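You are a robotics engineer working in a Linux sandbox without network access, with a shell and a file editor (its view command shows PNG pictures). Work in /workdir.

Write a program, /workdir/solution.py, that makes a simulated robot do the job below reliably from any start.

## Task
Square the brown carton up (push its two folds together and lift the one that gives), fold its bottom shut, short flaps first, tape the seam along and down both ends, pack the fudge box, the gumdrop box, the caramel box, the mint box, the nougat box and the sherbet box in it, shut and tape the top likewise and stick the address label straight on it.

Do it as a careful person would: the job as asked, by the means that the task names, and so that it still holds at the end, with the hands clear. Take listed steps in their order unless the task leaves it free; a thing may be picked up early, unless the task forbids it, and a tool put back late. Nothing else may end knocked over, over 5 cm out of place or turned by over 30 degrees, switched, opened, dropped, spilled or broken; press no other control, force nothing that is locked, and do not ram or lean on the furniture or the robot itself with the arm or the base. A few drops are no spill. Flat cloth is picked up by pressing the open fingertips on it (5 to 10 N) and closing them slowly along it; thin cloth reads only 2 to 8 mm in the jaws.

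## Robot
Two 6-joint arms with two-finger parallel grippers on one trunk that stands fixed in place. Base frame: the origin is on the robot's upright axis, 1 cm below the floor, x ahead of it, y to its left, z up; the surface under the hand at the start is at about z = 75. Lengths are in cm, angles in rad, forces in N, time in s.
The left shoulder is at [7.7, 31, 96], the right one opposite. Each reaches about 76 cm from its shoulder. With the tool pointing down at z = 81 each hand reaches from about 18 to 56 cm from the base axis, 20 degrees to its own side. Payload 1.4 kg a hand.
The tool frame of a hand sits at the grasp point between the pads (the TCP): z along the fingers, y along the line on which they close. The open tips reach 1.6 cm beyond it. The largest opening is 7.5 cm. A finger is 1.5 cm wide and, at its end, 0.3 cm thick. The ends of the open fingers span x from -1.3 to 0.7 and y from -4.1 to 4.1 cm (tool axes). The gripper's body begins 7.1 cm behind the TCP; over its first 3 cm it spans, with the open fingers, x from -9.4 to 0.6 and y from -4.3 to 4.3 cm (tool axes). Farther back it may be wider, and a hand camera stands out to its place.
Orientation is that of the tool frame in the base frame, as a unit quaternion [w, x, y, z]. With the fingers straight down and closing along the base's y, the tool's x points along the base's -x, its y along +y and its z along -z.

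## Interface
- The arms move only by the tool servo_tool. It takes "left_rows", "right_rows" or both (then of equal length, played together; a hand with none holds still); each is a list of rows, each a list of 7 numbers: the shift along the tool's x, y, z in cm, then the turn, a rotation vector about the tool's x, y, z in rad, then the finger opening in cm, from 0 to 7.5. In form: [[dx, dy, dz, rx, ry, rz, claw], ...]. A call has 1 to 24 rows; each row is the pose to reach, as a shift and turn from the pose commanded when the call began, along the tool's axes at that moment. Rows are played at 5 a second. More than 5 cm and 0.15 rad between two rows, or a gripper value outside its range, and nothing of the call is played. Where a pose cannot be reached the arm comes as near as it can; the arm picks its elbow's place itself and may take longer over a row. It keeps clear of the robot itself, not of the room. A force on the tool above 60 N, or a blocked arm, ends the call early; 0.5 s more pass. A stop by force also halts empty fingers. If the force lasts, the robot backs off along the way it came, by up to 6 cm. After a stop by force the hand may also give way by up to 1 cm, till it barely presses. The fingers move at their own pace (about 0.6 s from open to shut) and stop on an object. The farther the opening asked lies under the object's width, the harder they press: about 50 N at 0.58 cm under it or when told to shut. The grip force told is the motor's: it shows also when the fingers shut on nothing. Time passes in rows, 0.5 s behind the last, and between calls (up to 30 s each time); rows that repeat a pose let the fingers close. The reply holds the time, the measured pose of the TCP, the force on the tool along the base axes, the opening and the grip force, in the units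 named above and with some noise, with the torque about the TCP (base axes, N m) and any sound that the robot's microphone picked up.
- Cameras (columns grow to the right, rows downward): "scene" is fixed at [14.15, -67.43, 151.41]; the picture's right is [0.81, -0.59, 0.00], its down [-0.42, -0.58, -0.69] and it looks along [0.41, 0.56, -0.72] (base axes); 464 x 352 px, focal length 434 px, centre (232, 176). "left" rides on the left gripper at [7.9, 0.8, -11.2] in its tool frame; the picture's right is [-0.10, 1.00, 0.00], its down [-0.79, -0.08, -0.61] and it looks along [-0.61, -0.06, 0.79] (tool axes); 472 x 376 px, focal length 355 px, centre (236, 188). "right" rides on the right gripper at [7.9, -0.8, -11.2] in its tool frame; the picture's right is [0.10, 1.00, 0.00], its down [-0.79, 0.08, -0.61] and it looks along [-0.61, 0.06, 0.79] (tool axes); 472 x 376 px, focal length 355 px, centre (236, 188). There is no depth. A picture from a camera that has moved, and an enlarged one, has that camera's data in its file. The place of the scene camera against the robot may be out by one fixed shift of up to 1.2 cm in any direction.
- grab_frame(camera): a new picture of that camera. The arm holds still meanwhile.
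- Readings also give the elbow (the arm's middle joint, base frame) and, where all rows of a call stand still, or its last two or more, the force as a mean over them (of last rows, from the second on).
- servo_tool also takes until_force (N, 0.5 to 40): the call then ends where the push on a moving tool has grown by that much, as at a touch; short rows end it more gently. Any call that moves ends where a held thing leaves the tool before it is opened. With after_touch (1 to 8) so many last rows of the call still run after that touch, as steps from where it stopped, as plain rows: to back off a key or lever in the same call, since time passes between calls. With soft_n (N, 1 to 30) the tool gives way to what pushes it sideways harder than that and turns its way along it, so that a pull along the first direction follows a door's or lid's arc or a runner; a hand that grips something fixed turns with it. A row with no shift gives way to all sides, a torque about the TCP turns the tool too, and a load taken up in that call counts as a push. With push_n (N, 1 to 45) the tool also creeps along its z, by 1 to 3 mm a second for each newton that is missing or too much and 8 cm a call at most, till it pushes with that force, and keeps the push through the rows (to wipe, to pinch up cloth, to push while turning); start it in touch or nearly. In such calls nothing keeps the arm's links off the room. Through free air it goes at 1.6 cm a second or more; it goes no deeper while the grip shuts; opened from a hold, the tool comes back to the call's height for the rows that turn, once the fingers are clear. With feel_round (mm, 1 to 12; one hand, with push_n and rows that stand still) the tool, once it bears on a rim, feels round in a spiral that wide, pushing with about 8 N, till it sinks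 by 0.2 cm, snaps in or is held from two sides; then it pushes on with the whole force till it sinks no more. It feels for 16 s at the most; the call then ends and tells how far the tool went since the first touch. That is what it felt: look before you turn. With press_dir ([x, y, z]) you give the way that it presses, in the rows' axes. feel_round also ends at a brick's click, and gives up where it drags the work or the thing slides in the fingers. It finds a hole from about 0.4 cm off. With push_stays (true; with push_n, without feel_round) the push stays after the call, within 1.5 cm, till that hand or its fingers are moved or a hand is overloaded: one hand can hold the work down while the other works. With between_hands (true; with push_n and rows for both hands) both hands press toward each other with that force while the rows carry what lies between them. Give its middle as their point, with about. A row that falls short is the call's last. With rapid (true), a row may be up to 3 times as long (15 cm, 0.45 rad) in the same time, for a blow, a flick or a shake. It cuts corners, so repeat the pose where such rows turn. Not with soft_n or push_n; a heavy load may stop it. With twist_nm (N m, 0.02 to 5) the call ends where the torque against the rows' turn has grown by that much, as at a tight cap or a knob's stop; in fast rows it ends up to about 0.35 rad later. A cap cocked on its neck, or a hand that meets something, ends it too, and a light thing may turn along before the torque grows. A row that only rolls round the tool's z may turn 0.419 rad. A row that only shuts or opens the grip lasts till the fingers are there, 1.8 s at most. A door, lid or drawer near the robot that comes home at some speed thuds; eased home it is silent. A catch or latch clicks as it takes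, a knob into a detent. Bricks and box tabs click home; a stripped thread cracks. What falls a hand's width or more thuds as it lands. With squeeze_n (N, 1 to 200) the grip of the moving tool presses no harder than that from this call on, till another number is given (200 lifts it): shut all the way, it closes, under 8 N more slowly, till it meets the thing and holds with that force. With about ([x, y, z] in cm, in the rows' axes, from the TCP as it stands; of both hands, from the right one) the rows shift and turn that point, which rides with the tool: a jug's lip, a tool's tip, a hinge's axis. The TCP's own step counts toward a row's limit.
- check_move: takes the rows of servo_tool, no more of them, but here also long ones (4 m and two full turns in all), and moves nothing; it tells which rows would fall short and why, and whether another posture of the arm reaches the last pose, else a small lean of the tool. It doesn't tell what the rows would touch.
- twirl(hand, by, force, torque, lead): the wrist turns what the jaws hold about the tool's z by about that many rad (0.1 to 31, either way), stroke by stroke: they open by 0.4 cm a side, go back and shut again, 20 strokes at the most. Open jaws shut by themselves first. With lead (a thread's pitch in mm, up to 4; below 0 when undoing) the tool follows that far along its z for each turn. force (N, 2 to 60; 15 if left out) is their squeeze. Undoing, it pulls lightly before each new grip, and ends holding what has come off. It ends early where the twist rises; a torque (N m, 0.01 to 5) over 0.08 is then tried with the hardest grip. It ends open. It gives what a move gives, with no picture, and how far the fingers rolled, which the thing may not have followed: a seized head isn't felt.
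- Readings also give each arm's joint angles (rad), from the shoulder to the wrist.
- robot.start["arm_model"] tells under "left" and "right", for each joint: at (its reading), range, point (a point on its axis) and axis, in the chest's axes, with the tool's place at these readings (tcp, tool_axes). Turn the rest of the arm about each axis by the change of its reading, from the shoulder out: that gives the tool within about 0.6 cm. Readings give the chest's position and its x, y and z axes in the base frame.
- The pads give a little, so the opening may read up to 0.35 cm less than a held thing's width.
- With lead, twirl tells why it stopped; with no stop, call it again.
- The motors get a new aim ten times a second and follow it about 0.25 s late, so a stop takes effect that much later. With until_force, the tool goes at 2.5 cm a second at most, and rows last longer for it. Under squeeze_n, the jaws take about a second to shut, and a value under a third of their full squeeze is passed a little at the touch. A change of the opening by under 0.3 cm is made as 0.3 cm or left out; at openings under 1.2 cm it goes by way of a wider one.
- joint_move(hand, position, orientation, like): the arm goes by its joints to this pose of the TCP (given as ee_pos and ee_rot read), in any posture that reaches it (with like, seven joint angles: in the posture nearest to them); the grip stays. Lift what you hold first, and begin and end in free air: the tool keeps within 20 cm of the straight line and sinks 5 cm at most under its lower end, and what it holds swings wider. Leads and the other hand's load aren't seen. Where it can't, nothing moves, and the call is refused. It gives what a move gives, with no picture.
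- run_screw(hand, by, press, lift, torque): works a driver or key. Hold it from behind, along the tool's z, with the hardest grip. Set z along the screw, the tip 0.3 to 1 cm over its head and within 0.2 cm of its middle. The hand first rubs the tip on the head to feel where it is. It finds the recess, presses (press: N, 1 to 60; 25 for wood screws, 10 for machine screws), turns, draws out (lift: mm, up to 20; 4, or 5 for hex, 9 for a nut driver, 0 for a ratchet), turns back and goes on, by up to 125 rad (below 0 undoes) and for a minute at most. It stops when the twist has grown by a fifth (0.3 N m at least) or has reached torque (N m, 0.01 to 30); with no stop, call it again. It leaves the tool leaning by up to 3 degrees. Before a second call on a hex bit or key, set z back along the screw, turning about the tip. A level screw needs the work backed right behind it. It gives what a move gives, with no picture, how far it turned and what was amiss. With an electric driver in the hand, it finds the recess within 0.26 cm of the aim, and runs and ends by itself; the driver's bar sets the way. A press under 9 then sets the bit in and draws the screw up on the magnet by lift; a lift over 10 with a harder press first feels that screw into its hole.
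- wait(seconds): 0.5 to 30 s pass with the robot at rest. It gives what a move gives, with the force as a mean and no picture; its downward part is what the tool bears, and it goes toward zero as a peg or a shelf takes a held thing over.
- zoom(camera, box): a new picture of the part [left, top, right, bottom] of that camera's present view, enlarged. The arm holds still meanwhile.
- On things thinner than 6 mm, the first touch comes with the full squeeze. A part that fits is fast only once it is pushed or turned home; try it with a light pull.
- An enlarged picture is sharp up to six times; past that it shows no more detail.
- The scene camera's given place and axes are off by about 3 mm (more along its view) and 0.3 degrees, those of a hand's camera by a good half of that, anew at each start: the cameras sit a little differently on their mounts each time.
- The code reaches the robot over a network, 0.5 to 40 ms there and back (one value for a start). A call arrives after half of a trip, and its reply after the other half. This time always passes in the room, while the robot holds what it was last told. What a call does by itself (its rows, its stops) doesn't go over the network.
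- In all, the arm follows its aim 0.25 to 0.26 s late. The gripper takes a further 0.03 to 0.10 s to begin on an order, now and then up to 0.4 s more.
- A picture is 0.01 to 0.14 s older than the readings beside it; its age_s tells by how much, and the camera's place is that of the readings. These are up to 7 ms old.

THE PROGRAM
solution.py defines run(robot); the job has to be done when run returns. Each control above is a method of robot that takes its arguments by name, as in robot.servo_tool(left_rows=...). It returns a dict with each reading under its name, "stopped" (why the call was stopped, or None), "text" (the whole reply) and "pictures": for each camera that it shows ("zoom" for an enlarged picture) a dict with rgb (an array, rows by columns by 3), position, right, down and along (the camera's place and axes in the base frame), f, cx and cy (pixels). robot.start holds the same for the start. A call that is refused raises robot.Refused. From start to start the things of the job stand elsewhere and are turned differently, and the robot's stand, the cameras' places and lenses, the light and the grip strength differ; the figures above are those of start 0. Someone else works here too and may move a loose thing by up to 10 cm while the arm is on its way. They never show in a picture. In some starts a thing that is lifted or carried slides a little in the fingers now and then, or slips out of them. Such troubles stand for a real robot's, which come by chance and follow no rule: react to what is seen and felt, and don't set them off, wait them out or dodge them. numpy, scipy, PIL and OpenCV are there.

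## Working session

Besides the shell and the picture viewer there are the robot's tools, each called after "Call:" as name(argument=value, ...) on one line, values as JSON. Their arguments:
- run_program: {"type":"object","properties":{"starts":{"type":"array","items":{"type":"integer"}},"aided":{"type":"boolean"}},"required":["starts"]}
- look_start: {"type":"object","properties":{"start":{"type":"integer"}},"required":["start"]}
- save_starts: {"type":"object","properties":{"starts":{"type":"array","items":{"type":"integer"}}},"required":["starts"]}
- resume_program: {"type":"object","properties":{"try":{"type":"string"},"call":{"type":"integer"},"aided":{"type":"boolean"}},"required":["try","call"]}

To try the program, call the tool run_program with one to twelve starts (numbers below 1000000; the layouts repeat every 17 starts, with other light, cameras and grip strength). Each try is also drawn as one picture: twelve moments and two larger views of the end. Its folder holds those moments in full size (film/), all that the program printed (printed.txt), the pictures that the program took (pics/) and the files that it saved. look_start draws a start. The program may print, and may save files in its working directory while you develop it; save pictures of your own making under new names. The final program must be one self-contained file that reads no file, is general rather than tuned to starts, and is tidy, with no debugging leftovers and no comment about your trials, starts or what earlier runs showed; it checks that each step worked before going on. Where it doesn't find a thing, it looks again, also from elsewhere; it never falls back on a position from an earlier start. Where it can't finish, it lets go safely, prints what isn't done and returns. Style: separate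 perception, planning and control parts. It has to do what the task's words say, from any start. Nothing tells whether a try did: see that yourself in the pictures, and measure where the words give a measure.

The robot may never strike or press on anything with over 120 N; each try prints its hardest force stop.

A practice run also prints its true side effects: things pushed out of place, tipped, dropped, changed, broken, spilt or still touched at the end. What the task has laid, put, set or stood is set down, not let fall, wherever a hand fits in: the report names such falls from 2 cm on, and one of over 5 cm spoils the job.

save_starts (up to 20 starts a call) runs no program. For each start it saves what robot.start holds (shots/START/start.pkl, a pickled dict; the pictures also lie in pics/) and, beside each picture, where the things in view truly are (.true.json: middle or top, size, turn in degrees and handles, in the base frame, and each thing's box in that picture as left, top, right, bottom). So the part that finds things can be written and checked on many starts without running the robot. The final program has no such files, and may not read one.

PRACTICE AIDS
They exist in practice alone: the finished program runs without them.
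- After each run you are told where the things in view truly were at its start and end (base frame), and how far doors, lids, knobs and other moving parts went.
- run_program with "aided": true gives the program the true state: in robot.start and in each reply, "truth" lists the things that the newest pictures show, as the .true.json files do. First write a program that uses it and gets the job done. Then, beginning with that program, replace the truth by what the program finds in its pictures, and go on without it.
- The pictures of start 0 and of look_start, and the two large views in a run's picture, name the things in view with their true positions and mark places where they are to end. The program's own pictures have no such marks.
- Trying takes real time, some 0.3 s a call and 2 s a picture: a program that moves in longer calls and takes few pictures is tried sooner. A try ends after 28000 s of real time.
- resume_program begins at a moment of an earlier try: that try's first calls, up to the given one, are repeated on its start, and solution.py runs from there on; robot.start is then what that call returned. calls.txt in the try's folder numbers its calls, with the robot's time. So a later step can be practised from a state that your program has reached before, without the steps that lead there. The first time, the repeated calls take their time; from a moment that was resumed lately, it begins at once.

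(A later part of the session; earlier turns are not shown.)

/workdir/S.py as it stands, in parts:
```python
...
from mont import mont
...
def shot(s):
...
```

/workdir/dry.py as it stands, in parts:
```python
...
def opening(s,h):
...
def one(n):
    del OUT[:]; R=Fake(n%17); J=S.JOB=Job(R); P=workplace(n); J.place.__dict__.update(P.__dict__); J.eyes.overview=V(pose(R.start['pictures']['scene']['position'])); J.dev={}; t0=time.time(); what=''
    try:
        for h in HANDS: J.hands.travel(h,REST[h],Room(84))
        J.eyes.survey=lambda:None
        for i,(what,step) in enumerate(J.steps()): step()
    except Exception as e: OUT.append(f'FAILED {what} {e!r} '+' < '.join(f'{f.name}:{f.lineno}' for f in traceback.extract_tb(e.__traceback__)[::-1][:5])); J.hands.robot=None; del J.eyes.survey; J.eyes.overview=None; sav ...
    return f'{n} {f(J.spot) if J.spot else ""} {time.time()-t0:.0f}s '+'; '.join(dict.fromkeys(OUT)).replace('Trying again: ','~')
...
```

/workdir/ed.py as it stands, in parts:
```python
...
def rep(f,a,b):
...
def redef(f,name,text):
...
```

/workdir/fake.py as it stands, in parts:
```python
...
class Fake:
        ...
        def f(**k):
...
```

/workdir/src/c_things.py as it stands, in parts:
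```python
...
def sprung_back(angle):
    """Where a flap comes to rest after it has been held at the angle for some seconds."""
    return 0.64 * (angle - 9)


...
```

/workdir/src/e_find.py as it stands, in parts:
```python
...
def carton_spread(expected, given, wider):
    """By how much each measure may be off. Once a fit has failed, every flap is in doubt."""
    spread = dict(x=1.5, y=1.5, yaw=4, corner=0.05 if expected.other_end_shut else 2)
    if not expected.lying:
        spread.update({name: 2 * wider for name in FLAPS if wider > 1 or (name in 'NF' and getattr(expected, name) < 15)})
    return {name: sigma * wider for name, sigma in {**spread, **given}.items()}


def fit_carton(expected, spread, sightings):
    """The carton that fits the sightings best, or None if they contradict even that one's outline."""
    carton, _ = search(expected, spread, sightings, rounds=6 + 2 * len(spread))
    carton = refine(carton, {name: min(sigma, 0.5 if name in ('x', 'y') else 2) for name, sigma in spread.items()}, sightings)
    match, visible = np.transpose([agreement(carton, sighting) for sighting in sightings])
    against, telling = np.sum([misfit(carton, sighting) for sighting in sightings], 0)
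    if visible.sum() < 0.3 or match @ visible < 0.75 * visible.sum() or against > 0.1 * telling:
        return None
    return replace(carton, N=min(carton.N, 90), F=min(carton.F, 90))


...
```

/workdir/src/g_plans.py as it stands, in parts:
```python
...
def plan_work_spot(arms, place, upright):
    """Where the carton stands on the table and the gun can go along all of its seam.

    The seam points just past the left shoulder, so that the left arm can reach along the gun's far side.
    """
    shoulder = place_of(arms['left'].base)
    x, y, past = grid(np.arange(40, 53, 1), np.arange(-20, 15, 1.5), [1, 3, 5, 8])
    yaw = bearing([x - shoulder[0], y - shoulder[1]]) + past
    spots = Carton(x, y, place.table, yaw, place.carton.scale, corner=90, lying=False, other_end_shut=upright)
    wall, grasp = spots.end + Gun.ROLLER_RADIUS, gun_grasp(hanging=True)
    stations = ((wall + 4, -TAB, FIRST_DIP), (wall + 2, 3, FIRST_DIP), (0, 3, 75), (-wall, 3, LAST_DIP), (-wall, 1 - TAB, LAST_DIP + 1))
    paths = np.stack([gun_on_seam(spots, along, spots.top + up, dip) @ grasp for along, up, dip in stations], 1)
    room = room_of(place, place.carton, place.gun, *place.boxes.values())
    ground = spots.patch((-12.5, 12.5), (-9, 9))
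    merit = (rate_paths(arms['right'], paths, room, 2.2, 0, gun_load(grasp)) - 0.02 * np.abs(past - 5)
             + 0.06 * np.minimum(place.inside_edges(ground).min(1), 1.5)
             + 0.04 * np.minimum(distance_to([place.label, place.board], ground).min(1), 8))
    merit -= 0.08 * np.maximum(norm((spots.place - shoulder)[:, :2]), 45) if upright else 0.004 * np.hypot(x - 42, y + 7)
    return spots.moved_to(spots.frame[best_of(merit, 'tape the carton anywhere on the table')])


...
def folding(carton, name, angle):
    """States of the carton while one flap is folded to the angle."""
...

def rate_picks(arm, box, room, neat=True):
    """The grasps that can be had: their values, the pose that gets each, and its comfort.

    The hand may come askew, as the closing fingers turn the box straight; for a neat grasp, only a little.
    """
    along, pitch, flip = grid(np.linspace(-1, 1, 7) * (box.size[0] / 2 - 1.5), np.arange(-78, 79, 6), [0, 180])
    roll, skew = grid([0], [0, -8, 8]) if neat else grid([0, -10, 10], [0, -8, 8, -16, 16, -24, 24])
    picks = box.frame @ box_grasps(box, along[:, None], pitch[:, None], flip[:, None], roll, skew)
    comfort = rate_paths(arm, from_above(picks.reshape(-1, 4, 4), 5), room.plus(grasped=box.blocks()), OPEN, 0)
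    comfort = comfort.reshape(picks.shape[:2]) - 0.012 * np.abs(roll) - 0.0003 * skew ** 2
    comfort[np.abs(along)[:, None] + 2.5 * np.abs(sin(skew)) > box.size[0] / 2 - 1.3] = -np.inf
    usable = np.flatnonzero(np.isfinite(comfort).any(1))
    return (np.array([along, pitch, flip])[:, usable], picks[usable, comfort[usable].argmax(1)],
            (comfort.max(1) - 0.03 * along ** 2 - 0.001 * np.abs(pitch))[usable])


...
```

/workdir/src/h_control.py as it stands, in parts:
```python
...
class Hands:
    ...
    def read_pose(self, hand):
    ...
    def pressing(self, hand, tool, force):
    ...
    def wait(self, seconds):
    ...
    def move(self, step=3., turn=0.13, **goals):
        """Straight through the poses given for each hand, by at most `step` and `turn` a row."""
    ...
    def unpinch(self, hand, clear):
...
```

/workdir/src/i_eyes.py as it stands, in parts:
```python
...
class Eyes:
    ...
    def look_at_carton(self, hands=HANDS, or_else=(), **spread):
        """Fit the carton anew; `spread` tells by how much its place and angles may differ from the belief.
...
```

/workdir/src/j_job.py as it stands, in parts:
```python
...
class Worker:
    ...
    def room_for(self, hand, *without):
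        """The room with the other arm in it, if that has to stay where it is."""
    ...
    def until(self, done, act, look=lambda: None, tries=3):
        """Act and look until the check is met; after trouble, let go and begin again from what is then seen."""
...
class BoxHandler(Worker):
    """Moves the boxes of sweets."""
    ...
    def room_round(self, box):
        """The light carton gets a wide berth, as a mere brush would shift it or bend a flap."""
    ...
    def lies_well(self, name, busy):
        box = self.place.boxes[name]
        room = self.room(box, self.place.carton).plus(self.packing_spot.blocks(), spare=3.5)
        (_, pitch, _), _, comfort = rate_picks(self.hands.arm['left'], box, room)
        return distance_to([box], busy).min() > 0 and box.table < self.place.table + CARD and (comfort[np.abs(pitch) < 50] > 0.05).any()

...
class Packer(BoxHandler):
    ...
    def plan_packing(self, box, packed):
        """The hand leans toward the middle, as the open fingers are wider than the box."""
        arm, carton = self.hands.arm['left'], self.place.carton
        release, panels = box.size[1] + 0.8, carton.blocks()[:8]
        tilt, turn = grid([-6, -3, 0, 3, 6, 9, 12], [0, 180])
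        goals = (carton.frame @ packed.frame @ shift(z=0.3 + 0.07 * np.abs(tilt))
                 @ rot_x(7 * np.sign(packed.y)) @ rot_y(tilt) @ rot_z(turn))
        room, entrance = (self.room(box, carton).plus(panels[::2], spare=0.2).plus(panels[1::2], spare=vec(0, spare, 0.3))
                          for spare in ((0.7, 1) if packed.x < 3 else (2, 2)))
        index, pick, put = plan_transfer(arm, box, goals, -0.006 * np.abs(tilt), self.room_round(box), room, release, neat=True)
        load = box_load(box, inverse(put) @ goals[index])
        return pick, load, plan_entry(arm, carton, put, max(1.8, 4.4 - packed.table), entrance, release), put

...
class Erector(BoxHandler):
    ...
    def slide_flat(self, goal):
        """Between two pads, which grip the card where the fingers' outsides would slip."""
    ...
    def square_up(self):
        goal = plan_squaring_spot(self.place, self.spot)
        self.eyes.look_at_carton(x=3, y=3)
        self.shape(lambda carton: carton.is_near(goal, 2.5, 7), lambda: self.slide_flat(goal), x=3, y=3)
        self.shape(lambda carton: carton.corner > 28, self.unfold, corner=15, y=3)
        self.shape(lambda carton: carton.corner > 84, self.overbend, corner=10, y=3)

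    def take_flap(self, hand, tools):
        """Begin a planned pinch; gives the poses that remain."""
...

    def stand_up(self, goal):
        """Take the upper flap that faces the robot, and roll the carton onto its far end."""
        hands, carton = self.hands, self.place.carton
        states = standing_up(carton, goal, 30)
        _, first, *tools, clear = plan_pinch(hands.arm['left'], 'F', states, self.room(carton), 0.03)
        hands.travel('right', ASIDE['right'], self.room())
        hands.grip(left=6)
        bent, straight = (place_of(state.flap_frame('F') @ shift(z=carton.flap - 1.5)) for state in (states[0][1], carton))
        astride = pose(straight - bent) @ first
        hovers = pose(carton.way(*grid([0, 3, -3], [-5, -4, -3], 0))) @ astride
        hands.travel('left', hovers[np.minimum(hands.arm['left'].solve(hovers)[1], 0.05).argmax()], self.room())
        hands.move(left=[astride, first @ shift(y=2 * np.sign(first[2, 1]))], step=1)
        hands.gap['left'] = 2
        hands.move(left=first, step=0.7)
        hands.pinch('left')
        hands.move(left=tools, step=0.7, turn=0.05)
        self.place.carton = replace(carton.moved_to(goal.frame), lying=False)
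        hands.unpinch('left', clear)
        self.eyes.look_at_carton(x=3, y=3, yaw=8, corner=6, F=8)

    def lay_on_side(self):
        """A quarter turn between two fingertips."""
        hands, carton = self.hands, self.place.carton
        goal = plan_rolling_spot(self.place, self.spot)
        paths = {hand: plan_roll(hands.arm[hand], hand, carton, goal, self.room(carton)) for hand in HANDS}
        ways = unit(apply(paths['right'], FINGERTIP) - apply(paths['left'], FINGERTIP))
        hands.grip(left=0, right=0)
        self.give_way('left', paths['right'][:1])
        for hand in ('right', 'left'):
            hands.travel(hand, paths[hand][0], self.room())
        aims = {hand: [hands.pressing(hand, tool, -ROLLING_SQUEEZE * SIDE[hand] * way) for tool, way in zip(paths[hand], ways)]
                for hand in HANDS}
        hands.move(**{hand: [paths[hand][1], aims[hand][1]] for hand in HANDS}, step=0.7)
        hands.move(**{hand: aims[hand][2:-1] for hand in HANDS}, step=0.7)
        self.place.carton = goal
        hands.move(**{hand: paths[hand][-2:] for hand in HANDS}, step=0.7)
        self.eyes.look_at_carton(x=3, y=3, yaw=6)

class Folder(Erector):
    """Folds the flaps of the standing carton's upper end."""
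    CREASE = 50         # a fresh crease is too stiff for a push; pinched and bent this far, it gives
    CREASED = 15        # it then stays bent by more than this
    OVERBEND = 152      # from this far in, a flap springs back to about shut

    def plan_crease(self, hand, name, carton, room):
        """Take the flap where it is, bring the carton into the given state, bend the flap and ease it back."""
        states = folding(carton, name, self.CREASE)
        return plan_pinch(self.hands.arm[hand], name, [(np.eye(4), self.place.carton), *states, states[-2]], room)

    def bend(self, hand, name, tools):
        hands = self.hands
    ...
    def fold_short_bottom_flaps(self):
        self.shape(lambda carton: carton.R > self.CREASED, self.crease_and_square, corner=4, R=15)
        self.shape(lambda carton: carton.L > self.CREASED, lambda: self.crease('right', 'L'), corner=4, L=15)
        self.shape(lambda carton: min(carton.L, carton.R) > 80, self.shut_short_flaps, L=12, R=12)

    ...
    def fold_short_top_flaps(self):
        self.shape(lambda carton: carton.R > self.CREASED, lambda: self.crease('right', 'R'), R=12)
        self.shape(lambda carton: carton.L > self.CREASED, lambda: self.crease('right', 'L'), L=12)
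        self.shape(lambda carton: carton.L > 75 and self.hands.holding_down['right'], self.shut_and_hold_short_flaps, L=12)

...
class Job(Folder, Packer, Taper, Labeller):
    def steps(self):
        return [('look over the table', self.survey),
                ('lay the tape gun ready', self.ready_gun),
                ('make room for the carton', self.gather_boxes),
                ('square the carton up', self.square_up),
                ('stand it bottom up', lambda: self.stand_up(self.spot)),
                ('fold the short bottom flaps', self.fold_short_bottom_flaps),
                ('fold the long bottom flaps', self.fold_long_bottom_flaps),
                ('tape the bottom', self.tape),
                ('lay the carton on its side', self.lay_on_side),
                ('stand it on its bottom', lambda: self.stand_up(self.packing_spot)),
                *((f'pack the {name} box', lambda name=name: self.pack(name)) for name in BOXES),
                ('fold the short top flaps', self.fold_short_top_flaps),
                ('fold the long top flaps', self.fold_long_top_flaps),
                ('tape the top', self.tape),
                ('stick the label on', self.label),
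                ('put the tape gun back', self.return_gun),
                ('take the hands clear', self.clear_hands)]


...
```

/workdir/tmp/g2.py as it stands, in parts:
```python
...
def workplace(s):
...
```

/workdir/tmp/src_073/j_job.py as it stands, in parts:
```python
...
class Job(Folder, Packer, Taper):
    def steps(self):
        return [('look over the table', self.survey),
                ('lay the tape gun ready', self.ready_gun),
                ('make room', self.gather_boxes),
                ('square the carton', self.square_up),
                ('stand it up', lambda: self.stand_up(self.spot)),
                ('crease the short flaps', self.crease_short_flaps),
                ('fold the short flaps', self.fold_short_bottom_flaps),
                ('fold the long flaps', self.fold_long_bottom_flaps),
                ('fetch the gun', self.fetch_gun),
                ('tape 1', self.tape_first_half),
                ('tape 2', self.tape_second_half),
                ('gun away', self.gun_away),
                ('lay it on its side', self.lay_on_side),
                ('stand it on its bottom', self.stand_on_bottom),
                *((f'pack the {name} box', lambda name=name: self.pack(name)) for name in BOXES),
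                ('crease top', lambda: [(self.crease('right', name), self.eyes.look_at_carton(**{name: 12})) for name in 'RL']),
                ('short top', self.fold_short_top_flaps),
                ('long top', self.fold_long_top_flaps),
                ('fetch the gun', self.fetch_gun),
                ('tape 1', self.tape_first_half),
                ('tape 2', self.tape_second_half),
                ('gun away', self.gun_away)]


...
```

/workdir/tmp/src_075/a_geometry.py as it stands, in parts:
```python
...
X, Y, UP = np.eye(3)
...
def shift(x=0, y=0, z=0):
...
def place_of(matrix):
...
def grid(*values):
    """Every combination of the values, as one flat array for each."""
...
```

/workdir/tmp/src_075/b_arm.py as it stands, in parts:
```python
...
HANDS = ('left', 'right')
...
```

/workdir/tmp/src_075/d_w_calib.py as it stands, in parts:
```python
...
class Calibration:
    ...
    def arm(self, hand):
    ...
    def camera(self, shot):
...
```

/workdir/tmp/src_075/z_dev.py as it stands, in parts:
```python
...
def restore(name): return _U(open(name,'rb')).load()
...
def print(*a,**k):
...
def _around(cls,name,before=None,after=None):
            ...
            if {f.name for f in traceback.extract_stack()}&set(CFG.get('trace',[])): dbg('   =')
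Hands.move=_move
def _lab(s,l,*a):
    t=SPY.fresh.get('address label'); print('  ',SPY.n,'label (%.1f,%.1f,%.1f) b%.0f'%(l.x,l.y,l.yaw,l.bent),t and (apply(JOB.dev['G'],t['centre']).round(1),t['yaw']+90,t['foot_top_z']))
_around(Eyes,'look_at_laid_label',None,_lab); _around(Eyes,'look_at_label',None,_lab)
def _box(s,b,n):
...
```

```bash
cd /workdir && export PYTHONPATH=$PYTHONPATH:. OMP_NUM_THREADS=1 OPENBLAS_NUM_THREADS=1 && cat > tmp/e3.py <<'E'
from ed import *
rep('e_',"against > 0.1 * telling","against > 0.09 * telling")
rep('c_',"return 0.64 * (angle - 9)","return 0.64 * (angle - 9 * np.sign(angle))")
redef('j_','shape','''
    def shape(self, done, act, tries=3, **spread):
        """The same for work on the carton; `spread` tells which of its measures may turn out otherwise."""
        seen = [self.place.carton]
        self.until(lambda: done(self.place.carton), act,
                   lambda: seen.append(self.eyes.look_at_carton(or_else=seen[-1:], **spread)), tries)
''')
rep('j_',"lambda: self.slide_flat(goal), x=3, y=3)","lambda: self.slide_flat(goal), 4, x=3, y=3)")
rep('j_','''    def stand_up(self, goal):
        """Take''','''    def tip_upright(self, goal):
        """Take''')
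rep('j_','''        self.eyes.look_at_carton(x=3, y=3, yaw=8, corner=6, F=8)

    def lay_on_side(self):''','''
    def stand_bottom_up(self):
        self.shape(lambda carton: not carton.lying, lambda: self.tip_upright(self.spot), x=3, y=3, yaw=8, corner=6, F=8)

    def stand_on_bottom(self):
        self.shape(lambda carton: not carton.lying, lambda: self.tip_upright(self.packing_spot), x=2, y=2, yaw=6, F=8, N=4)

    def roll_over(self):''')
rep('j_','''        self.eyes.look_at_carton(x=3, y=3, yaw=6)
''','''
    def lay_on_side(self):
        self.shape(lambda carton: carton.lying, self.roll_over, x=3, y=3, yaw=6)

''')
rep('j_',"lambda: self.stand_up(self.spot)","self.stand_bottom_up"); rep('j_',"lambda: self.stand_up(self.packing_spot)","self.stand_on_bottom")
rep('j_',"        self.place.carton = goal\n        hands.move(**{hand: paths[hand][-2:] for hand in HANDS}, step=0.7)","        self.place.carton = replace(goal, corner=carton.corner)\n        hands.move(**{hand: paths[hand][-2:] for hand in HANDS}, step=0.7)")
rep('j_',"    OVERBEND = 152 ","    FLARE = -22         # bent out this far, a flap stays just outside the upright\n    OVERBEND = 152 ")
rep('j_',"def plan_crease(self, hand, name, carton, room):","def plan_crease(self, hand, name, carton, room, angle=CREASE):")
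rep('j_',"        states = folding(carton, name, self.CREASE)\n","        states = folding(carton, name, angle)\n")
redef('j_','bend','')
redef('j_','crease','''
    def crease(self, hand, name, carton=None, angle=CREASE):
        hands, carton = self.hands, carton or self.place.carton
        *tools, back, clear = self.take_flap(hand, self.plan_crease(hand, name, carton, self.room_for(hand, self.place.carton), angle))
        self.place.carton = replace(carton, **{name: sprung_back(angle)})
        hands.move(**{hand: [hands.pressing(hand, tool, -3 * UP) for tool in tools]}, step=1, turn=0.07)
        hands.wait(3)
        hands.move(**{hand: back}, step=1)
        hands.unpinch(hand, clear)

    def crease_short_flap(self, name, act):
        """A long flap that leans in would jam it, so it is flared first; after a failure, also one that seems upright."""
        limits = iter((1.5, -4, -4))

        def attempt():
            limit = next(limits)
            for long in 'NF':
                self.shape(lambda carton: getattr(carton, long) < limit, lambda: self.crease('left', long, angle=self.FLARE), **{long: 6})
            act()

        self.shape(lambda carton: getattr(carton, name) > self.CREASED, attempt, **{name: 15})
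''')
rep('j_',"""        self.shape(lambda carton: carton.R > self.CREASED, self.crease_and_square, corner=4, R=15)
        self.shape(lambda carton: carton.L > self.CREASED, lambda: self.crease('right', 'L'), corner=4, L=15)
""","""        self.crease_short_flap('R', self.crease_and_square)
        self.crease_short_flap('L', lambda: self.crease('right', 'L'))
""")
rep('j_',"""        self.shape(lambda carton: carton.R > self.CREASED, lambda: self.crease('right', 'R'), R=12)
        self.shape(lambda carton: carton.L > self.CREASED, lambda: self.crease('right', 'L'), L=12)
""","""        for name in 'RL':
            self.crease_short_flap(name, lambda: self.crease('right', name))
""")
rep('e_',"corner=0.05 if expected.other_end_shut else 2)","corner=0.05 if expected.other_end_shut else 3.5)")
rep('z_',"Hands.move=_move\n","""Hands.move=_move
_around(Hands,'grip_gently',None,lambda s,r,h,*a:print('  ',SPY.n,'gripped',s.opening(h),s.reading[h+'_finger_force']))
_around(Hands,'aim_anew',lambda s,h,o:print('  ',SPY.n,'sync',h,place_of(s.order[h]-s.read_pose(h)).round(1)))
""")
E
python tmp/e3.py; cat fake.py | head -40; time python dry.py
```

```text
"""kinematic stand-in robot"""
from S import *
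class Fake:
    class Refused(Exception): pass
    def __init__(s,n):
        s.start,T=shot(n); s.start['truth']=list(T.values()); s.r=dict(s.start); s.T={}; s.t=0
        for h in HANDS:
            w,x,y,z=s.r[h+'_ee_rot']; s.T[h]=pose(s.r[h+'_ee_pos'],Rotation.from_quat([x,y,z,w]).as_matrix())
    def jump(s,hands):
        s.T=dict(hands.order); s.r.update({k:v for k,v in hands.reading.items() if k.startswith(HANDS)})
    def __getattr__(s,n):
        def f(**k):
            for h in HANDS:
                if h+'_rows' in k:
                    A=np.array(k[h+'_rows']); assert 1<=len(A)<=24; P=[np.eye(4)]+[pose(a[:3],Rotation.from_rotvec(a[3:6]).as_matrix()) for a in A]
                    for a,b in zip(P,P[1:]): assert norm(a[:3,3]-b[:3,3])<=5 and norm(turn_between(a,b))<=.15
                    T=s.T[h]=s.T[h]@P[-1]; s.r[h+'_ee_pos']=T[:3,3].tolist(); x,y,z,w=Rotation.from_matrix(T[:3,:3]).as_quat(); s.r[h+'_ee_rot']=[w,x,y,z]; s.r[h+'_finger_gap']=A[-1,6]
            s.r['pictures']={**s.start['pictures'],'zoom':s.start['pictures']['scene']}; s.r['text']=''; s.r['stopped']=None; return dict(s.r)
        return f
if __name__=='__main__':
    m={'__name__':'__main__'}; exec(open('/workdir/solution.py').read(),m); os.chdir('/workdir/tmp/dry')
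    for n in sys.argv[1:]: t=time.time(); m['run'](Fake(int(n))); print(n,round(time.time()-t,1))
0 (45,-12,-46) 16s FAILED pack the mint box Trouble('it did not work in several tries') until:42 < pack:226 < g:97 < <lambda>:725 < one:37
1 (44,-11,-42) 16s FAILED pack the gumdrop box Trouble('it did not work in several tries') until:42 < pack:226 < g:97 < <lambda>:725 < one:37
2 (40,-5,-41) 16s FAILED pack the gumdrop box Trouble('it did not work in several tries') until:42 < pack:226 < g:97 < <lambda>:725 < one:37
3 (42,-6,-40) 19s 
4 (42,-6,-40) 8s FAILED make room for the carton Trouble('it did not work in several tries') until:42 < gather_boxes:184 < one:37
5 (42,-6,-40) 18s FAILED pack the gumdrop box Trouble('it did not work in several tries') until:42 < pack:226 < g:97 < <lambda>:725 < one:37
6 (42,-6,-40) 16s 
7 (40,-8,-43) 15s FAILED pack the mint box Trouble('it did not work in several tries') until:42 < pack:226 < g:97 < <lambda>:725 < one:37
8 (41,-6,-41) 20s FAILED pack the mint box Trouble('it did not work in several tries') until:42 < pack:226 < g:97 < <lambda>:725 < one:37
9 (45,-10,-42) 19s FAILED pack the gumdrop box Trouble('it did not work in several tries') until:42 < pack:226 < g:97 < <lambda>:725 < one:37
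10 (45,-12,-46) 12s FAILED make room for the carton Trouble('it did not work in several tries') until:42 < gather_boxes:184 < one:37
11 (41,-6,-41) 18s 
12 (42,-6,-40) 12s FAILED make room for the carton Trouble('it did not work in several tries') until:42 < gather_boxes:184 < one:37
13 (42,-6,-40) 16s FAILED pack the gumdrop box Trouble('it did not work in several tries') until:42 < pack:226 < g:97 < <lambda>:725 < one:37
14 (45,-10,-44) 15s 
15 (41,-6,-41) 16s FAILED pack the gumdrop box Trouble('it did not work in several tries') until:42 < pack:226 < g:97 < <lambda>:725 < one:37
16 (42,-6,-40) 18s FAILED pack the gumdrop box Trouble('it did not work in several tries') until:42 < pack:226 < g:97 < <lambda>:725 < one:37
real	2m19.472s
user	4m3.967s
sys	0m21.386s
```

```bash
cd /workdir && export PYTHONPATH=$PYTHONPATH:. OMP_NUM_THREADS=1 OPENBLAS_NUM_THREADS=1 && python - <<'E'
from ed import *
rep('j_',"""        tilt, turn = grid([-6, -3, 0, 3, 6, 9, 12], [0, 180])
        goals = (carton.frame @ packed.frame @ shift(z=0.3 + 0.07 * np.abs(tilt))""","""        tilt, turn, closer = grid([-6, -3, 0, 3, 6, 9, 12], [0, 180], [0, 0.35, 0.7] if packed.x < 3 else [0])
        goals = (carton.frame @ packed.frame @ shift(closer, 0, 0.3 + 0.07 * np.abs(tilt))""")
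rep('j_',"goals, -0.006 * np.abs(tilt), self.room_round(box), room, release, neat=True)","goals, -0.006 * np.abs(tilt) - 0.15 * closer,\n                                         self.room_round(box), room, release, neat=True)")
E
cat tmp/g2.py | head -30; cat > tmp/t2.py <<'E'
from dry import *
_mb=BoxHandler.move_box; _nb=BoxHandler.nudge_box
def mb(s,n,h,*a):
    b=s.place.boxes[n]; _mb(s,n,h,*a); OUT.append(f'{n[0]}{h[0]} {f(b)}>{f(s.place.boxes[n])}')
def nb(s,n,h,*a):
    b=s.place.boxes[n]; _nb(s,n,h,*a); OUT.append(f'NUDGE {n[0]}{h[0]} {f(b)}>{f(s.place.boxes[n])}')
BoxHandler.move_box=mb; BoxHandler.nudge_box=nb
_st=Job.steps; Job.steps=lambda s:_st(s)[:int(os.environ.get('N',16))]
if __name__=='__main__':
    for o in Pool(2).imap(one,[int(a) for a in sys.argv[1:]] or range(17)): print(o,flush=True)
E
python tmp/t2.py 0 1 4 10 12 14
```

```text
from tmp.g1 import *
EDGE={0:29,12:18,3:24,11:16,14:32,2:17,8:16,10:29,16:25}
def workplace(s):
    T=layout(s); t=T['brown carton']; zt=t['foot_top_z'][0]; F=lambda n:pose(T[n]['centre'])@rot_z(T[n]['yaw'])
    c=Carton(0,0,zt,0).moved_to(F('brown carton')@shift(8.5)); e=EDGE.get(s,c.x-18)
    g=Gun(0,0,zt,0).moved_to(F('red tape gun')@shift(-15.35,-1.69)) if 'red tape gun' in T else Gun(c.x-13,c.y-42,zt,5)
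    B={n:Box(*T[n+' box']['centre'][:2],zt,T[n+' box']['yaw']+90,shape=tuple(np.array(T[n+' box']['size'])[[1,0,2]])) for n in BOXES if n+' box' in T}
    return Workplace(c,g,Label(0,0,zt,0).moved_to(F('address label')@rot_z(90)),Board(e+(46 if s==3 else 49),c.y+6,zt,0),B,[Thing(e,0,zt,180),Thing(0,max(41,c.y+62),zt,90),Thing(0,c.y-63,zt,-90)])
ARMS={h:Arm(h) for h in HANDS}; f=lambda t:'(%.0f,%.0f,%.0f)'%(t.x,t.y,t.yaw)
if __name__=='__main__':
  for s in range(17):
    P=workplace(s); t0=time.time(); sp=plan_work_spot(ARMS['right'],P); P.gun=plan_gun_rest(ARMS['right'],P,sp); q=plan_squaring_spot(P,sp); room=room_of(P,P.carton,*P.boxes.values()); o=[]
    for h in HANDS:
        try: o+=[plan_fold_pitch(ARMS[h],h,[P.carton,q],[0],room),plan_fold_pitch(ARMS[h],h,[q],[0,45,90]+[135]*(h=='right'),room)]
        except Trouble: o+=[None]
    ly=replace(q.moved_to(q.frame@shift(-8.5)),corner=90)
    for bend in (0,15,30,45):
        try:
            h,T=plan_pinch(ARMS,'F',standing_up(ly,sp,bend),room,.015); L=inverse(ly.flap_frame('F',-bend))@T[0]; o+=['b%d %s s%.0f sl%.0f m%.2f'%(bend,h[0],L[0,3],np.degrees(np.arcsin(L[0,2])),ARMS[h].solve(T)[1].min())]
            if len(o)>5: break
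        except Trouble: pass
    print(s,f(sp),'gun',f(P.gun),'flat',f(P.carton),f(q),*o,round(time.time()-t0))
0 (45,-12,-46) 11s fl (39,13,87)>(54,35,-174); ml (53,20,132)>(53,24,173); cl (68,16,15)>(36,35,-13); NUDGE nr (74,-3,-72)>(70,2,-72); nl (70,2,-72)>(60,20,-33)
1 (44,-11,-42) 16s ml (40,20,185)>(50,44,-162); cl (54,21,-71)>(36,44,25); nl (66,-2,261)>(53,34,4); sl (74,10,21)>(50,24,-7); gl (64,25,118)>(41,35,-172); gl (41,35,-172)>(41,35,-172); FAILED pack the gumdrop box Trouble('it did not work in several tries') until:42 < pack:227 < g:97 < <lambda>:726 < one:37
4 (42,-6,-40) 9s fl (31,8,109)>(52,38,-170); gl (43,9,-10)>(40,38,13); sl (55,24,251)>(56,28,177); nl (60,3,106)>(60,17,167); nl (60,17,167)>(60,17,167); FAILED make room for the carton Trouble('it did not work in several tries') until:42 < gather_boxes:184 < one:37
10 (45,-12,-46) 11s gl (36,22,181)>(52,36,-172); fl (37,8,97)>(40,36,-169); ml (59,8,197)>(42,28,176); cl (64,17,75)>(60,29,-1); nr (71,-18,-12)>(48,-4,-39); nr (48,-4,-39)>(48,-4,-39); FAILED make room for the carton Trouble('it did not work in several tries') until:42 < gather_boxes:184 < one:37
12 (42,-6,-40) 12s nl (28,21,246)>(50,35,-174); fl (34,10,195)>(38,35,-171); gl (49,22,-32)>(46,26,-6); sl (51,5,269)>(56,26,-5); ml (60,10,38)>(60,35,5); cl (59,-8,-69)>(60,17,9); cl (60,17,9)>(60,17,9); FAILED make room for the carton Trouble('it did not work in several tries') until:42 < gather_boxes:184 < one:37
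14 (45,-10,-44) 9s ml (39,25,-4)>(50,46,19); fl (53,22,-37)>(38,46,26); nl (68,15,87)>(52,28,177); NUDGE sl (72,2,-84)>(70,9,-84); sl (70,9,-84)>(52,36,8)
```

```bash
cd /workdir && export PYTHONPATH=$PYTHONPATH:. OMP_NUM_THREADS=1 OPENBLAS_NUM_THREADS=1 && python - <<'E'
from ed import *
rep('j_',"comfort = rate_picks(self.hands.arm['left'], box, room)","comfort = rate_picks(self.hands.arm['left'], box, room, neat=False)")
rep('g_','def rate_picks(arm, box, room, neat=True):','def rate_picks(arm, box, room, neat):')
rep('j_',"    FLARE = -22         # bent out this far, a flap stays just outside the upright\n","")
redef('j_','crease_short_flap','''
    def flare(self, name, limit):
        """Bend a flap outward, unless its angle is under the limit."""
        self.shape(lambda carton: getattr(carton, name) < limit, lambda: self.crease('left', name, angle=1.5 * limit - 24), **{name: 6})

    def spread_flaps(self):
        """The left one makes room for the hand's camera."""
        for name, limit in (('N', 1), ('F', 1), ('L', -7)):
            self.flare(name, limit)

    def crease_short_flap(self, name, act):
        """A long flap that leans in would jam it. After a failure, one that seems upright is flared as well."""
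        limits = iter((2, -4, -4))

        def attempt():
            limit = next(limits)
            self.flare('N', limit)
            self.flare('F', limit)
            act()

        self.shape(lambda carton: getattr(carton, name) > self.CREASED, attempt, **{name: 15})
''')
rep('j_',"""self.stand_on_bottom),
""","""self.stand_on_bottom),
                ('spread the top flaps', self.spread_flaps),
""")
rep('g_',"corner=90, lying=False, other_end_shut=upright)","corner=90, L=-16 * upright, lying=False, other_end_shut=upright)")
s=open('dry.py').read()
s=s.replace("P=workplace(n); J.place","""P=workplace(n); M=[m for m in sorted(glob.glob('/workdir/runs/*/mark0.pkl')) if int(m.split('start')[1].split('/')[0])%17==n and m.split('/')[3]>'074']
    if M: K=restore(M[-1])[0]; P=K.place; J.hands.arm=K.hands.arm; OUT.append('real')
    J.place""")
open('dry.py','w').write(s)
E
time python dry.py
```

```text
0 (45,-12,-46) 18s real
1 (44,-14,-44) 18s real
2 (40,-6,-42) 18s real
3 (42,-6,-40) 17s real
4 (42,-6,-40) 18s real
5 (42,-6,-42) 21s real
6 (42,-6,-40) 16s 
7 (40,-8,-43) 16s 
8 (41,-6,-41) 20s 
9 (45,-10,-42) 18s 
10 (45,-12,-46) 12s FAILED make room for the carton Trouble('it did not work in several tries') until:42 < gather_boxes:184 < one:39
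11 (41,-6,-41) 19s 
12 (42,-6,-40) 12s FAILED make room for the carton Trouble('it did not work in several tries') until:42 < gather_boxes:184 < one:39
13 (42,-6,-40) 18s 
14 (45,-10,-44) 16s 
15 (41,-6,-41) 17s 
16 (42,-6,-40) 18s 
real	2m28.119s
user	4m22.286s
sys	0m23.120s
```

```bash
cd /workdir && ./build && cat dev.json
```

```text
{}
```

Call:
run_program(starts=[0,2,6,7,8,9,10,11,12,14,15,16], aided=true)

```text
start 0: the program ran to its end; ended at 349 s after 194 calls; force stops 0; side effects: none; picture: runs/077_start0/film.png
truly, at the start (base frame, cm): brown carton middle [47.1, -13.5, 75.1], turned -98.0 degrees; fudge box middle [38.7, 12.8, 76.7], turned -3.0 degrees; brown carton inside top [42.6, -12.9, 83.8], turned -98.0 degrees; gumdrop box middle [43.8, 29.8, 76.4], turned -14.0 degrees; caramel box middle [67.9, 15.6, 76.6], turned -75.0 degrees; mint box middle [53.1, 19.8, 76.1], turned 42.0 degrees; nougat box middle [74.0, -3.4, 76.4], turned -162.0 degrees; sherbet box middle [66.1, 30.1, 76.5], turned 49.0 degrees; address label middle [63.0, -40.9, 82.5], turned -94.0 degrees; brown carton left bottom flap middle [38.6, -8.8, 75.8], turned to 0.0 degrees (shut 90.0, open 0.0); brown carton front bottom flap middle [37.8, -12.2, 75.1], turned to 0.0 degrees (shut 90.0, open 0.0); brown carton left wall middle [47.5, -10.0, 75.8], turned to 2.0 degrees (shut 90.0, open 0.0); brown carton back bottom flap middle [35.5, -29.1, 76.1], turned to 0.0 degrees (shut 90.0, open 0.0); brown carton right bottom flap middle [35.4, -32.6, 75.4], turned to -0.0 degrees (shut 90.0, open 0.0); brown carton back wall middle [44.8, -30.3, 76.1], turned to 178.0 degrees (shut 90.0, open 0.0); brown carton left top flap middle [56.4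, -11.2, 75.8], turned to 0.0 degrees (shut 90.0, open 0.0)
truly, at the end (base frame, cm): fudge box middle [48.1, 46.7, 76.7], turned 112.0 degrees; brown carton inside top [42.6, -12.9, 83.8], turned -98.0 degrees; gumdrop box middle [43.8, 29.8, 76.4], turned -14.0 degrees; caramel box middle [53.8, 38.0, 76.6], turned -78.0 degrees; mint box middle [39.4, 41.0, 76.1], turned 110.0 degrees; nougat box middle [72.3, 14.7, 76.4], turned 179.0 degrees; sherbet box middle [66.1, 30.1, 76.5], turned 49.0 degrees; address label middle [63.0, -40.9, 82.5], turned -94.0 degrees; leaflet middle [89.9, -5.7, 88.2], turned -94.0 degrees; brown carton left top flap middle [56.4, -11.2, 75.8], turned to 0.0 degrees (shut 90.0, open 0.0); brown carton left wall middle [47.5, -10.0, 75.8], turned to 2.0 degrees (shut 90.0, open 0.0)
truly, parts that move: brown carton left bottom flap turns from 90 (shut) to 0 (open) degrees: 0 at the start, 0 to 0 on the way, 0 at the end; brown carton front bottom flap turns from 90 (shut) to 0 (open) degrees: 0 at the start, 0 to 0 on the way, 0 at the end; brown carton left wall turns from 90 (shut) to 0 (open) degrees: 2 at the start, 2 to 2 on the way, 2 at the end; brown carton back bottom flap turns from 90 (shut) to 0 (open) degrees: 0 at the start, 0 to 0 on the way, 0 at the end; brown carton right bottom flap turns from 90 (shut) to 0 (open) degrees: -0 at the start, -0 to -0 on the way, -0 at the end; brown carton back wall turns from 90 (shut) to 0 (open) degrees: 178 at the start, 178 to 178 on the way, 178 at the end; brown carton left top flap turns from 90 (shut) to 0 (open) degrees: 0 at the start, 0 to 0 on the way, 0 at the end; brown carton front top flap turns from 90 (shut) to 0 (open) degrees: 0 at the start, 0 to 0 on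 the way, 0 at the end
159 Trying again: there is no way to push the box nearer
180 Trying again: there is no way to push the box nearer
189 Trying again: there is no way to push the box nearer
FAILED make room for the carton 193 NoWay('there is no way to push the box nearer') plan_nudge:1481 < nudge_box:2096 < fetch_box:2113 < <lambda>:2129 < until:1980

start 2: the program ran to its end; ended at 594 s after 315 calls; force stops 0; side effects: none; picture: runs/077_start2/film.png
truly, at the start (base frame, cm): brown carton middle [34.9, -5.5, 74.8], turned -104.0 degrees; brown carton inside top [30.6, -4.4, 83.5], turned -104.0 degrees; gumdrop box middle [36.8, 18.5, 76.0], turned 158.0 degrees; caramel box middle [48.8, 10.9, 76.2], turned -96.0 degrees; mint box middle [46.9, 25.0, 75.7], turned -162.0 degrees; nougat box middle [25.4, 38.9, 76.0], turned -77.0 degrees; sherbet box middle [44.4, 35.3, 76.1], turned 137.0 degrees; address label middle [54.3, -30.1, 82.1], turned -94.0 degrees; brown carton left bottom flap middle [27.0, 0.1, 75.5], turned to 0.0 degrees (shut 90.0, open 0.0); brown carton front bottom flap middle [25.8, -3.2, 74.8], turned to 0.0 degrees (shut 90.0, open 0.0); brown carton left wall middle [35.8, -2.1, 75.5], turned to 2.0 degrees (shut 90.0, open 0.0); brown carton back bottom flap middle [21.7, -19.7, 75.8], turned to 0.0 degrees (shut 90.0, open 0.0); brown carton back wall middle [30.8, -21.9, 75.8], turned to 178.0 degrees (shut 90.0, open 0.0); brown carton left top flap middle [44.5, -4.3, 75.5], turned to 0.0 degrees (shut 90.0, open 0.0); brown carton front top flap middle [44.0, -7.8, 74.8], turned to 0.0 degrees (shut 90.0, open 0.0); brown carton back top flap middle [39.9, -24.2, 75.8], turned to 0.0 degrees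 (shut 90.0, open 0.0)
truly, at the end (base frame, cm): brown carton middle [26.5, -22.8, 88.3], turned -41.0 degrees; fudge box middle [34.6, 47.6, 76.3], turned 55.0 degrees; brown carton inside top [32.2, -16.2, 92.7], turned -41.0 degrees; gumdrop box middle [45.8, 47.7, 76.0], turned 114.0 degrees; caramel box middle [56.4, 31.4, 76.2], turned -87.0 degrees; mint box middle [55.4, 40.3, 75.7], turned -79.0 degrees; nougat box middle [25.4, 38.9, 76.0], turned -77.0 degrees; sherbet box middle [44.4, 35.3, 76.1], turned 137.0 degrees; address label middle [54.3, -30.1, 82.1], turned -94.0 degrees; brown carton front bottom flap middle [26.6, -22.7, 97.6], turned to 1.0 degrees (shut 90.0, open 0.0); brown carton right bottom flap middle [38.5, -21.5, 92.9], turned to 90.3 degrees (shut 90.0, open 0.0); brown carton left bottom flap middle [26.4, -11.4, 92.7], turned to 93.1 degrees (shut 90.0, open 0.0); brown carton back bottom flap middle [37.2, -11.5, 97.3], turned to 24.5 degrees (shut 90.0, open 0.0); brown carton right wall middle [41.6, -24.5, 88.3], turned to 87.7 degrees (shut 90.0, open 0.0); brown carton left wall middle [23.3, -8.4, 88.3], turned to 87.7 degrees (shut 90.0, open 0.0); brown carton front top flap middle [26.6, -22.7, 78.9], turned to 2.2 degrees (shut 90.0, open 0.0)
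truly, parts that move: brown carton left bottom flap turns from 90 (shut) to 0 (open) degrees: 0 at the start, -1 to 155.9 on the way, 93.1 at the end; brown carton front bottom flap turns from 90 (shut) to 0 (open) degrees: 0 at the start, -2.8 to 1 on the way, 1 at the end; brown carton left wall turns from 90 (shut) to 0 (open) degrees: 2 at the start, 2 to 106.7 on the way, 87.7 at the end; brown carton back bottom flap turns from 90 (shut) to 0 (open) degrees: 0 at the start, -22.4 to 47.5 on the way, 24.5 at the end; brown carton back wall turns from 90 (shut) to 0 (open) degrees: 178 at the start, 45 to 178 on the way, 92.3 at the end; brown carton left top flap turns from 90 (shut) to 0 (open) degrees: 0 at the start, 0 to 0.2 on the way, 0.2 at the end; brown carton front top flap turns from 90 (shut) to 0 (open) degrees: 0 at the start, 0 to 2.2 on the way, 2.2 at the end; brown carton back top flap turns from 90 (shut) to 0 (open) degrees: 0 at the start, -3.3 to 1.6 on the way, -3.3 at the end
FAILED fold the long bottom flaps 314 Trouble('it did not work in several tries') until:1987 < shape:1992 < fold_long_flap:2520 < fold_long_bottom_flaps:2524 < run:2839

start 6: the program ran to its end; ended at 1132 s after 606 calls; force stops 0; side effects: none; picture: runs/077_start6/film.png
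truly, at the start (base frame, cm): brown carton middle [45.2, -4.4, 74.2], turned -111.0 degrees; fudge box middle [27.3, 17.7, 75.6], turned -115.0 degrees; brown carton inside top [41.0, -2.8, 82.8], turned -111.0 degrees; gumdrop box middle [29.5, 27.8, 75.3], turned -112.0 degrees; caramel box middle [41.0, 22.1, 75.5], turned -98.0 degrees; mint box middle [63.0, 19.7, 75.0], turned -176.0 degrees; nougat box middle [50.8, 17.8, 75.3], turned -84.0 degrees; sherbet box middle [41.2, 35.2, 75.4], turned 2.0 degrees; address label middle [64.1, -36.0, 81.5], turned -113.0 degrees; brown carton back bottom flap middle [30.4, -16.9, 75.1], turned to 0.0 degrees (shut 90.0, open 0.0); brown carton right bottom flap middle [29.5, -20.4, 74.5], turned to -0.0 degrees (shut 90.0, open 0.0); brown carton back wall middle [39.2, -20.3, 75.1], turned to 178.0 degrees (shut 90.0, open 0.0); brown carton front bottom flap middle [36.4, -1.0, 74.2], turned to 0.0 degrees (shut 90.0, open 0.0); brown carton left bottom flap middle [38.0, 2.1, 74.8], turned to 0.0 degrees (shut 90.0, open 0.0); brown carton right wall middle [37.9, -23.6, 74.5], turned to 2.0 degrees (shut 90.0, open 0.0); brown carton left wall middle [46.4, -1.1, 74.8], turned to 2.0 degrees (shut 90.0, open 0.0)
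truly, at the end (base frame, cm): brown carton middle [57.6, 9.4, 87.6], turned -95.0 degrees; fudge box middle [49.2, 43.5, 75.6], turned -65.0 degrees; brown carton inside top [66.2, 8.6, 92.1], turned -95.0 degrees; gumdrop box middle [37.2, 45.3, 75.3], turned -64.0 degrees; caramel box middle [53.4, 34.5, 75.5], turned -85.0 degrees; mint box middle [58.7, 45.3, 75.0], turned -71.0 degrees; nougat box middle [51.3, 24.2, 75.3], turned -94.0 degrees; sherbet box middle [41.2, 35.2, 75.4], turned 2.0 degrees; address label middle [64.1, -36.0, 81.5], turned -113.0 degrees; brown carton front bottom flap middle [61.9, 9.0, 92.7], turned to 90.2 degrees (shut 90.0, open 0.0); brown carton front top flap middle [57.7, 9.4, 78.2], turned to 1.4 degrees (shut 90.0, open 0.0); brown carton left bottom flap middle [66.9, 16.4, 92.1], turned to 92.4 degrees (shut 90.0, open 0.0); brown carton left wall middle [67.3, 20.7, 87.6], turned to 89.4 degrees (shut 90.0, open 0.0); brown carton right bottom flap middle [65.5, 0.7, 92.1], turned to 92.3 degrees (shut 90.0, open 0.0); brown carton back bottom flap middle [70.5, 8.0, 92.7], turned to 90.3 degrees (shut 90.0, open 0.0); brown carton right wall middle [65.1, -3.6, 87.6], turned to 89.4 degrees (shut 90.0, open 0.0)
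truly, parts that move: brown carton back bottom flap turns from 90 (shut) to 0 (open) degrees: 0 at the start, -22.2 to 90.4 on the way, 90.3 at the end; brown carton right bottom flap turns from 90 (shut) to 0 (open) degrees: -0 at the start, -1 to 155 on the way, 92.3 at the end; brown carton back wall turns from 90 (shut) to 0 (open) degrees: 178 at the start, 45 to 178 on the way, 90.6 at the end; brown carton front bottom flap turns from 90 (shut) to 0 (open) degrees: 0 at the start, -9.8 to 90.4 on the way, 90.2 at the end; brown carton left bottom flap turns from 90 (shut) to 0 (open) degrees: 0 at the start, 0 to 155.2 on the way, 92.4 at the end; brown carton right wall turns from 90 (shut) to 0 (open) degrees: 2 at the start, 2 to 135 on the way, 89.4 at the end; brown carton left wall turns from 90 (shut) to 0 (open) degrees: 2 at the start, 2 to 105.9 on the way, 89.4 at the end; brown carton left top flap turns from 90 (shut) to 0 (open) degrees: 0 at the start, 0 to 0.2 on the way, 0.2 at the end
112 Trying again: a move was cut short (stopped in row 5 (left hand): the held thing left the tool; the commanded pose is now the measured one)
187 Trying again: a move was cut short (stopped in row 18 (left hand): the held thing left the tool; the commanded pose is now the measured one)
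FAILED stand it on its bottom 605 Trouble('it did not work in several tries') until:1987 < shape:1992 < stand_on_bottom:2373 < run:2839

start 7: the program ran to its end; ended at 1003 s after 534 calls; force stops 0; side effects: none; picture: runs/077_start7/film.png
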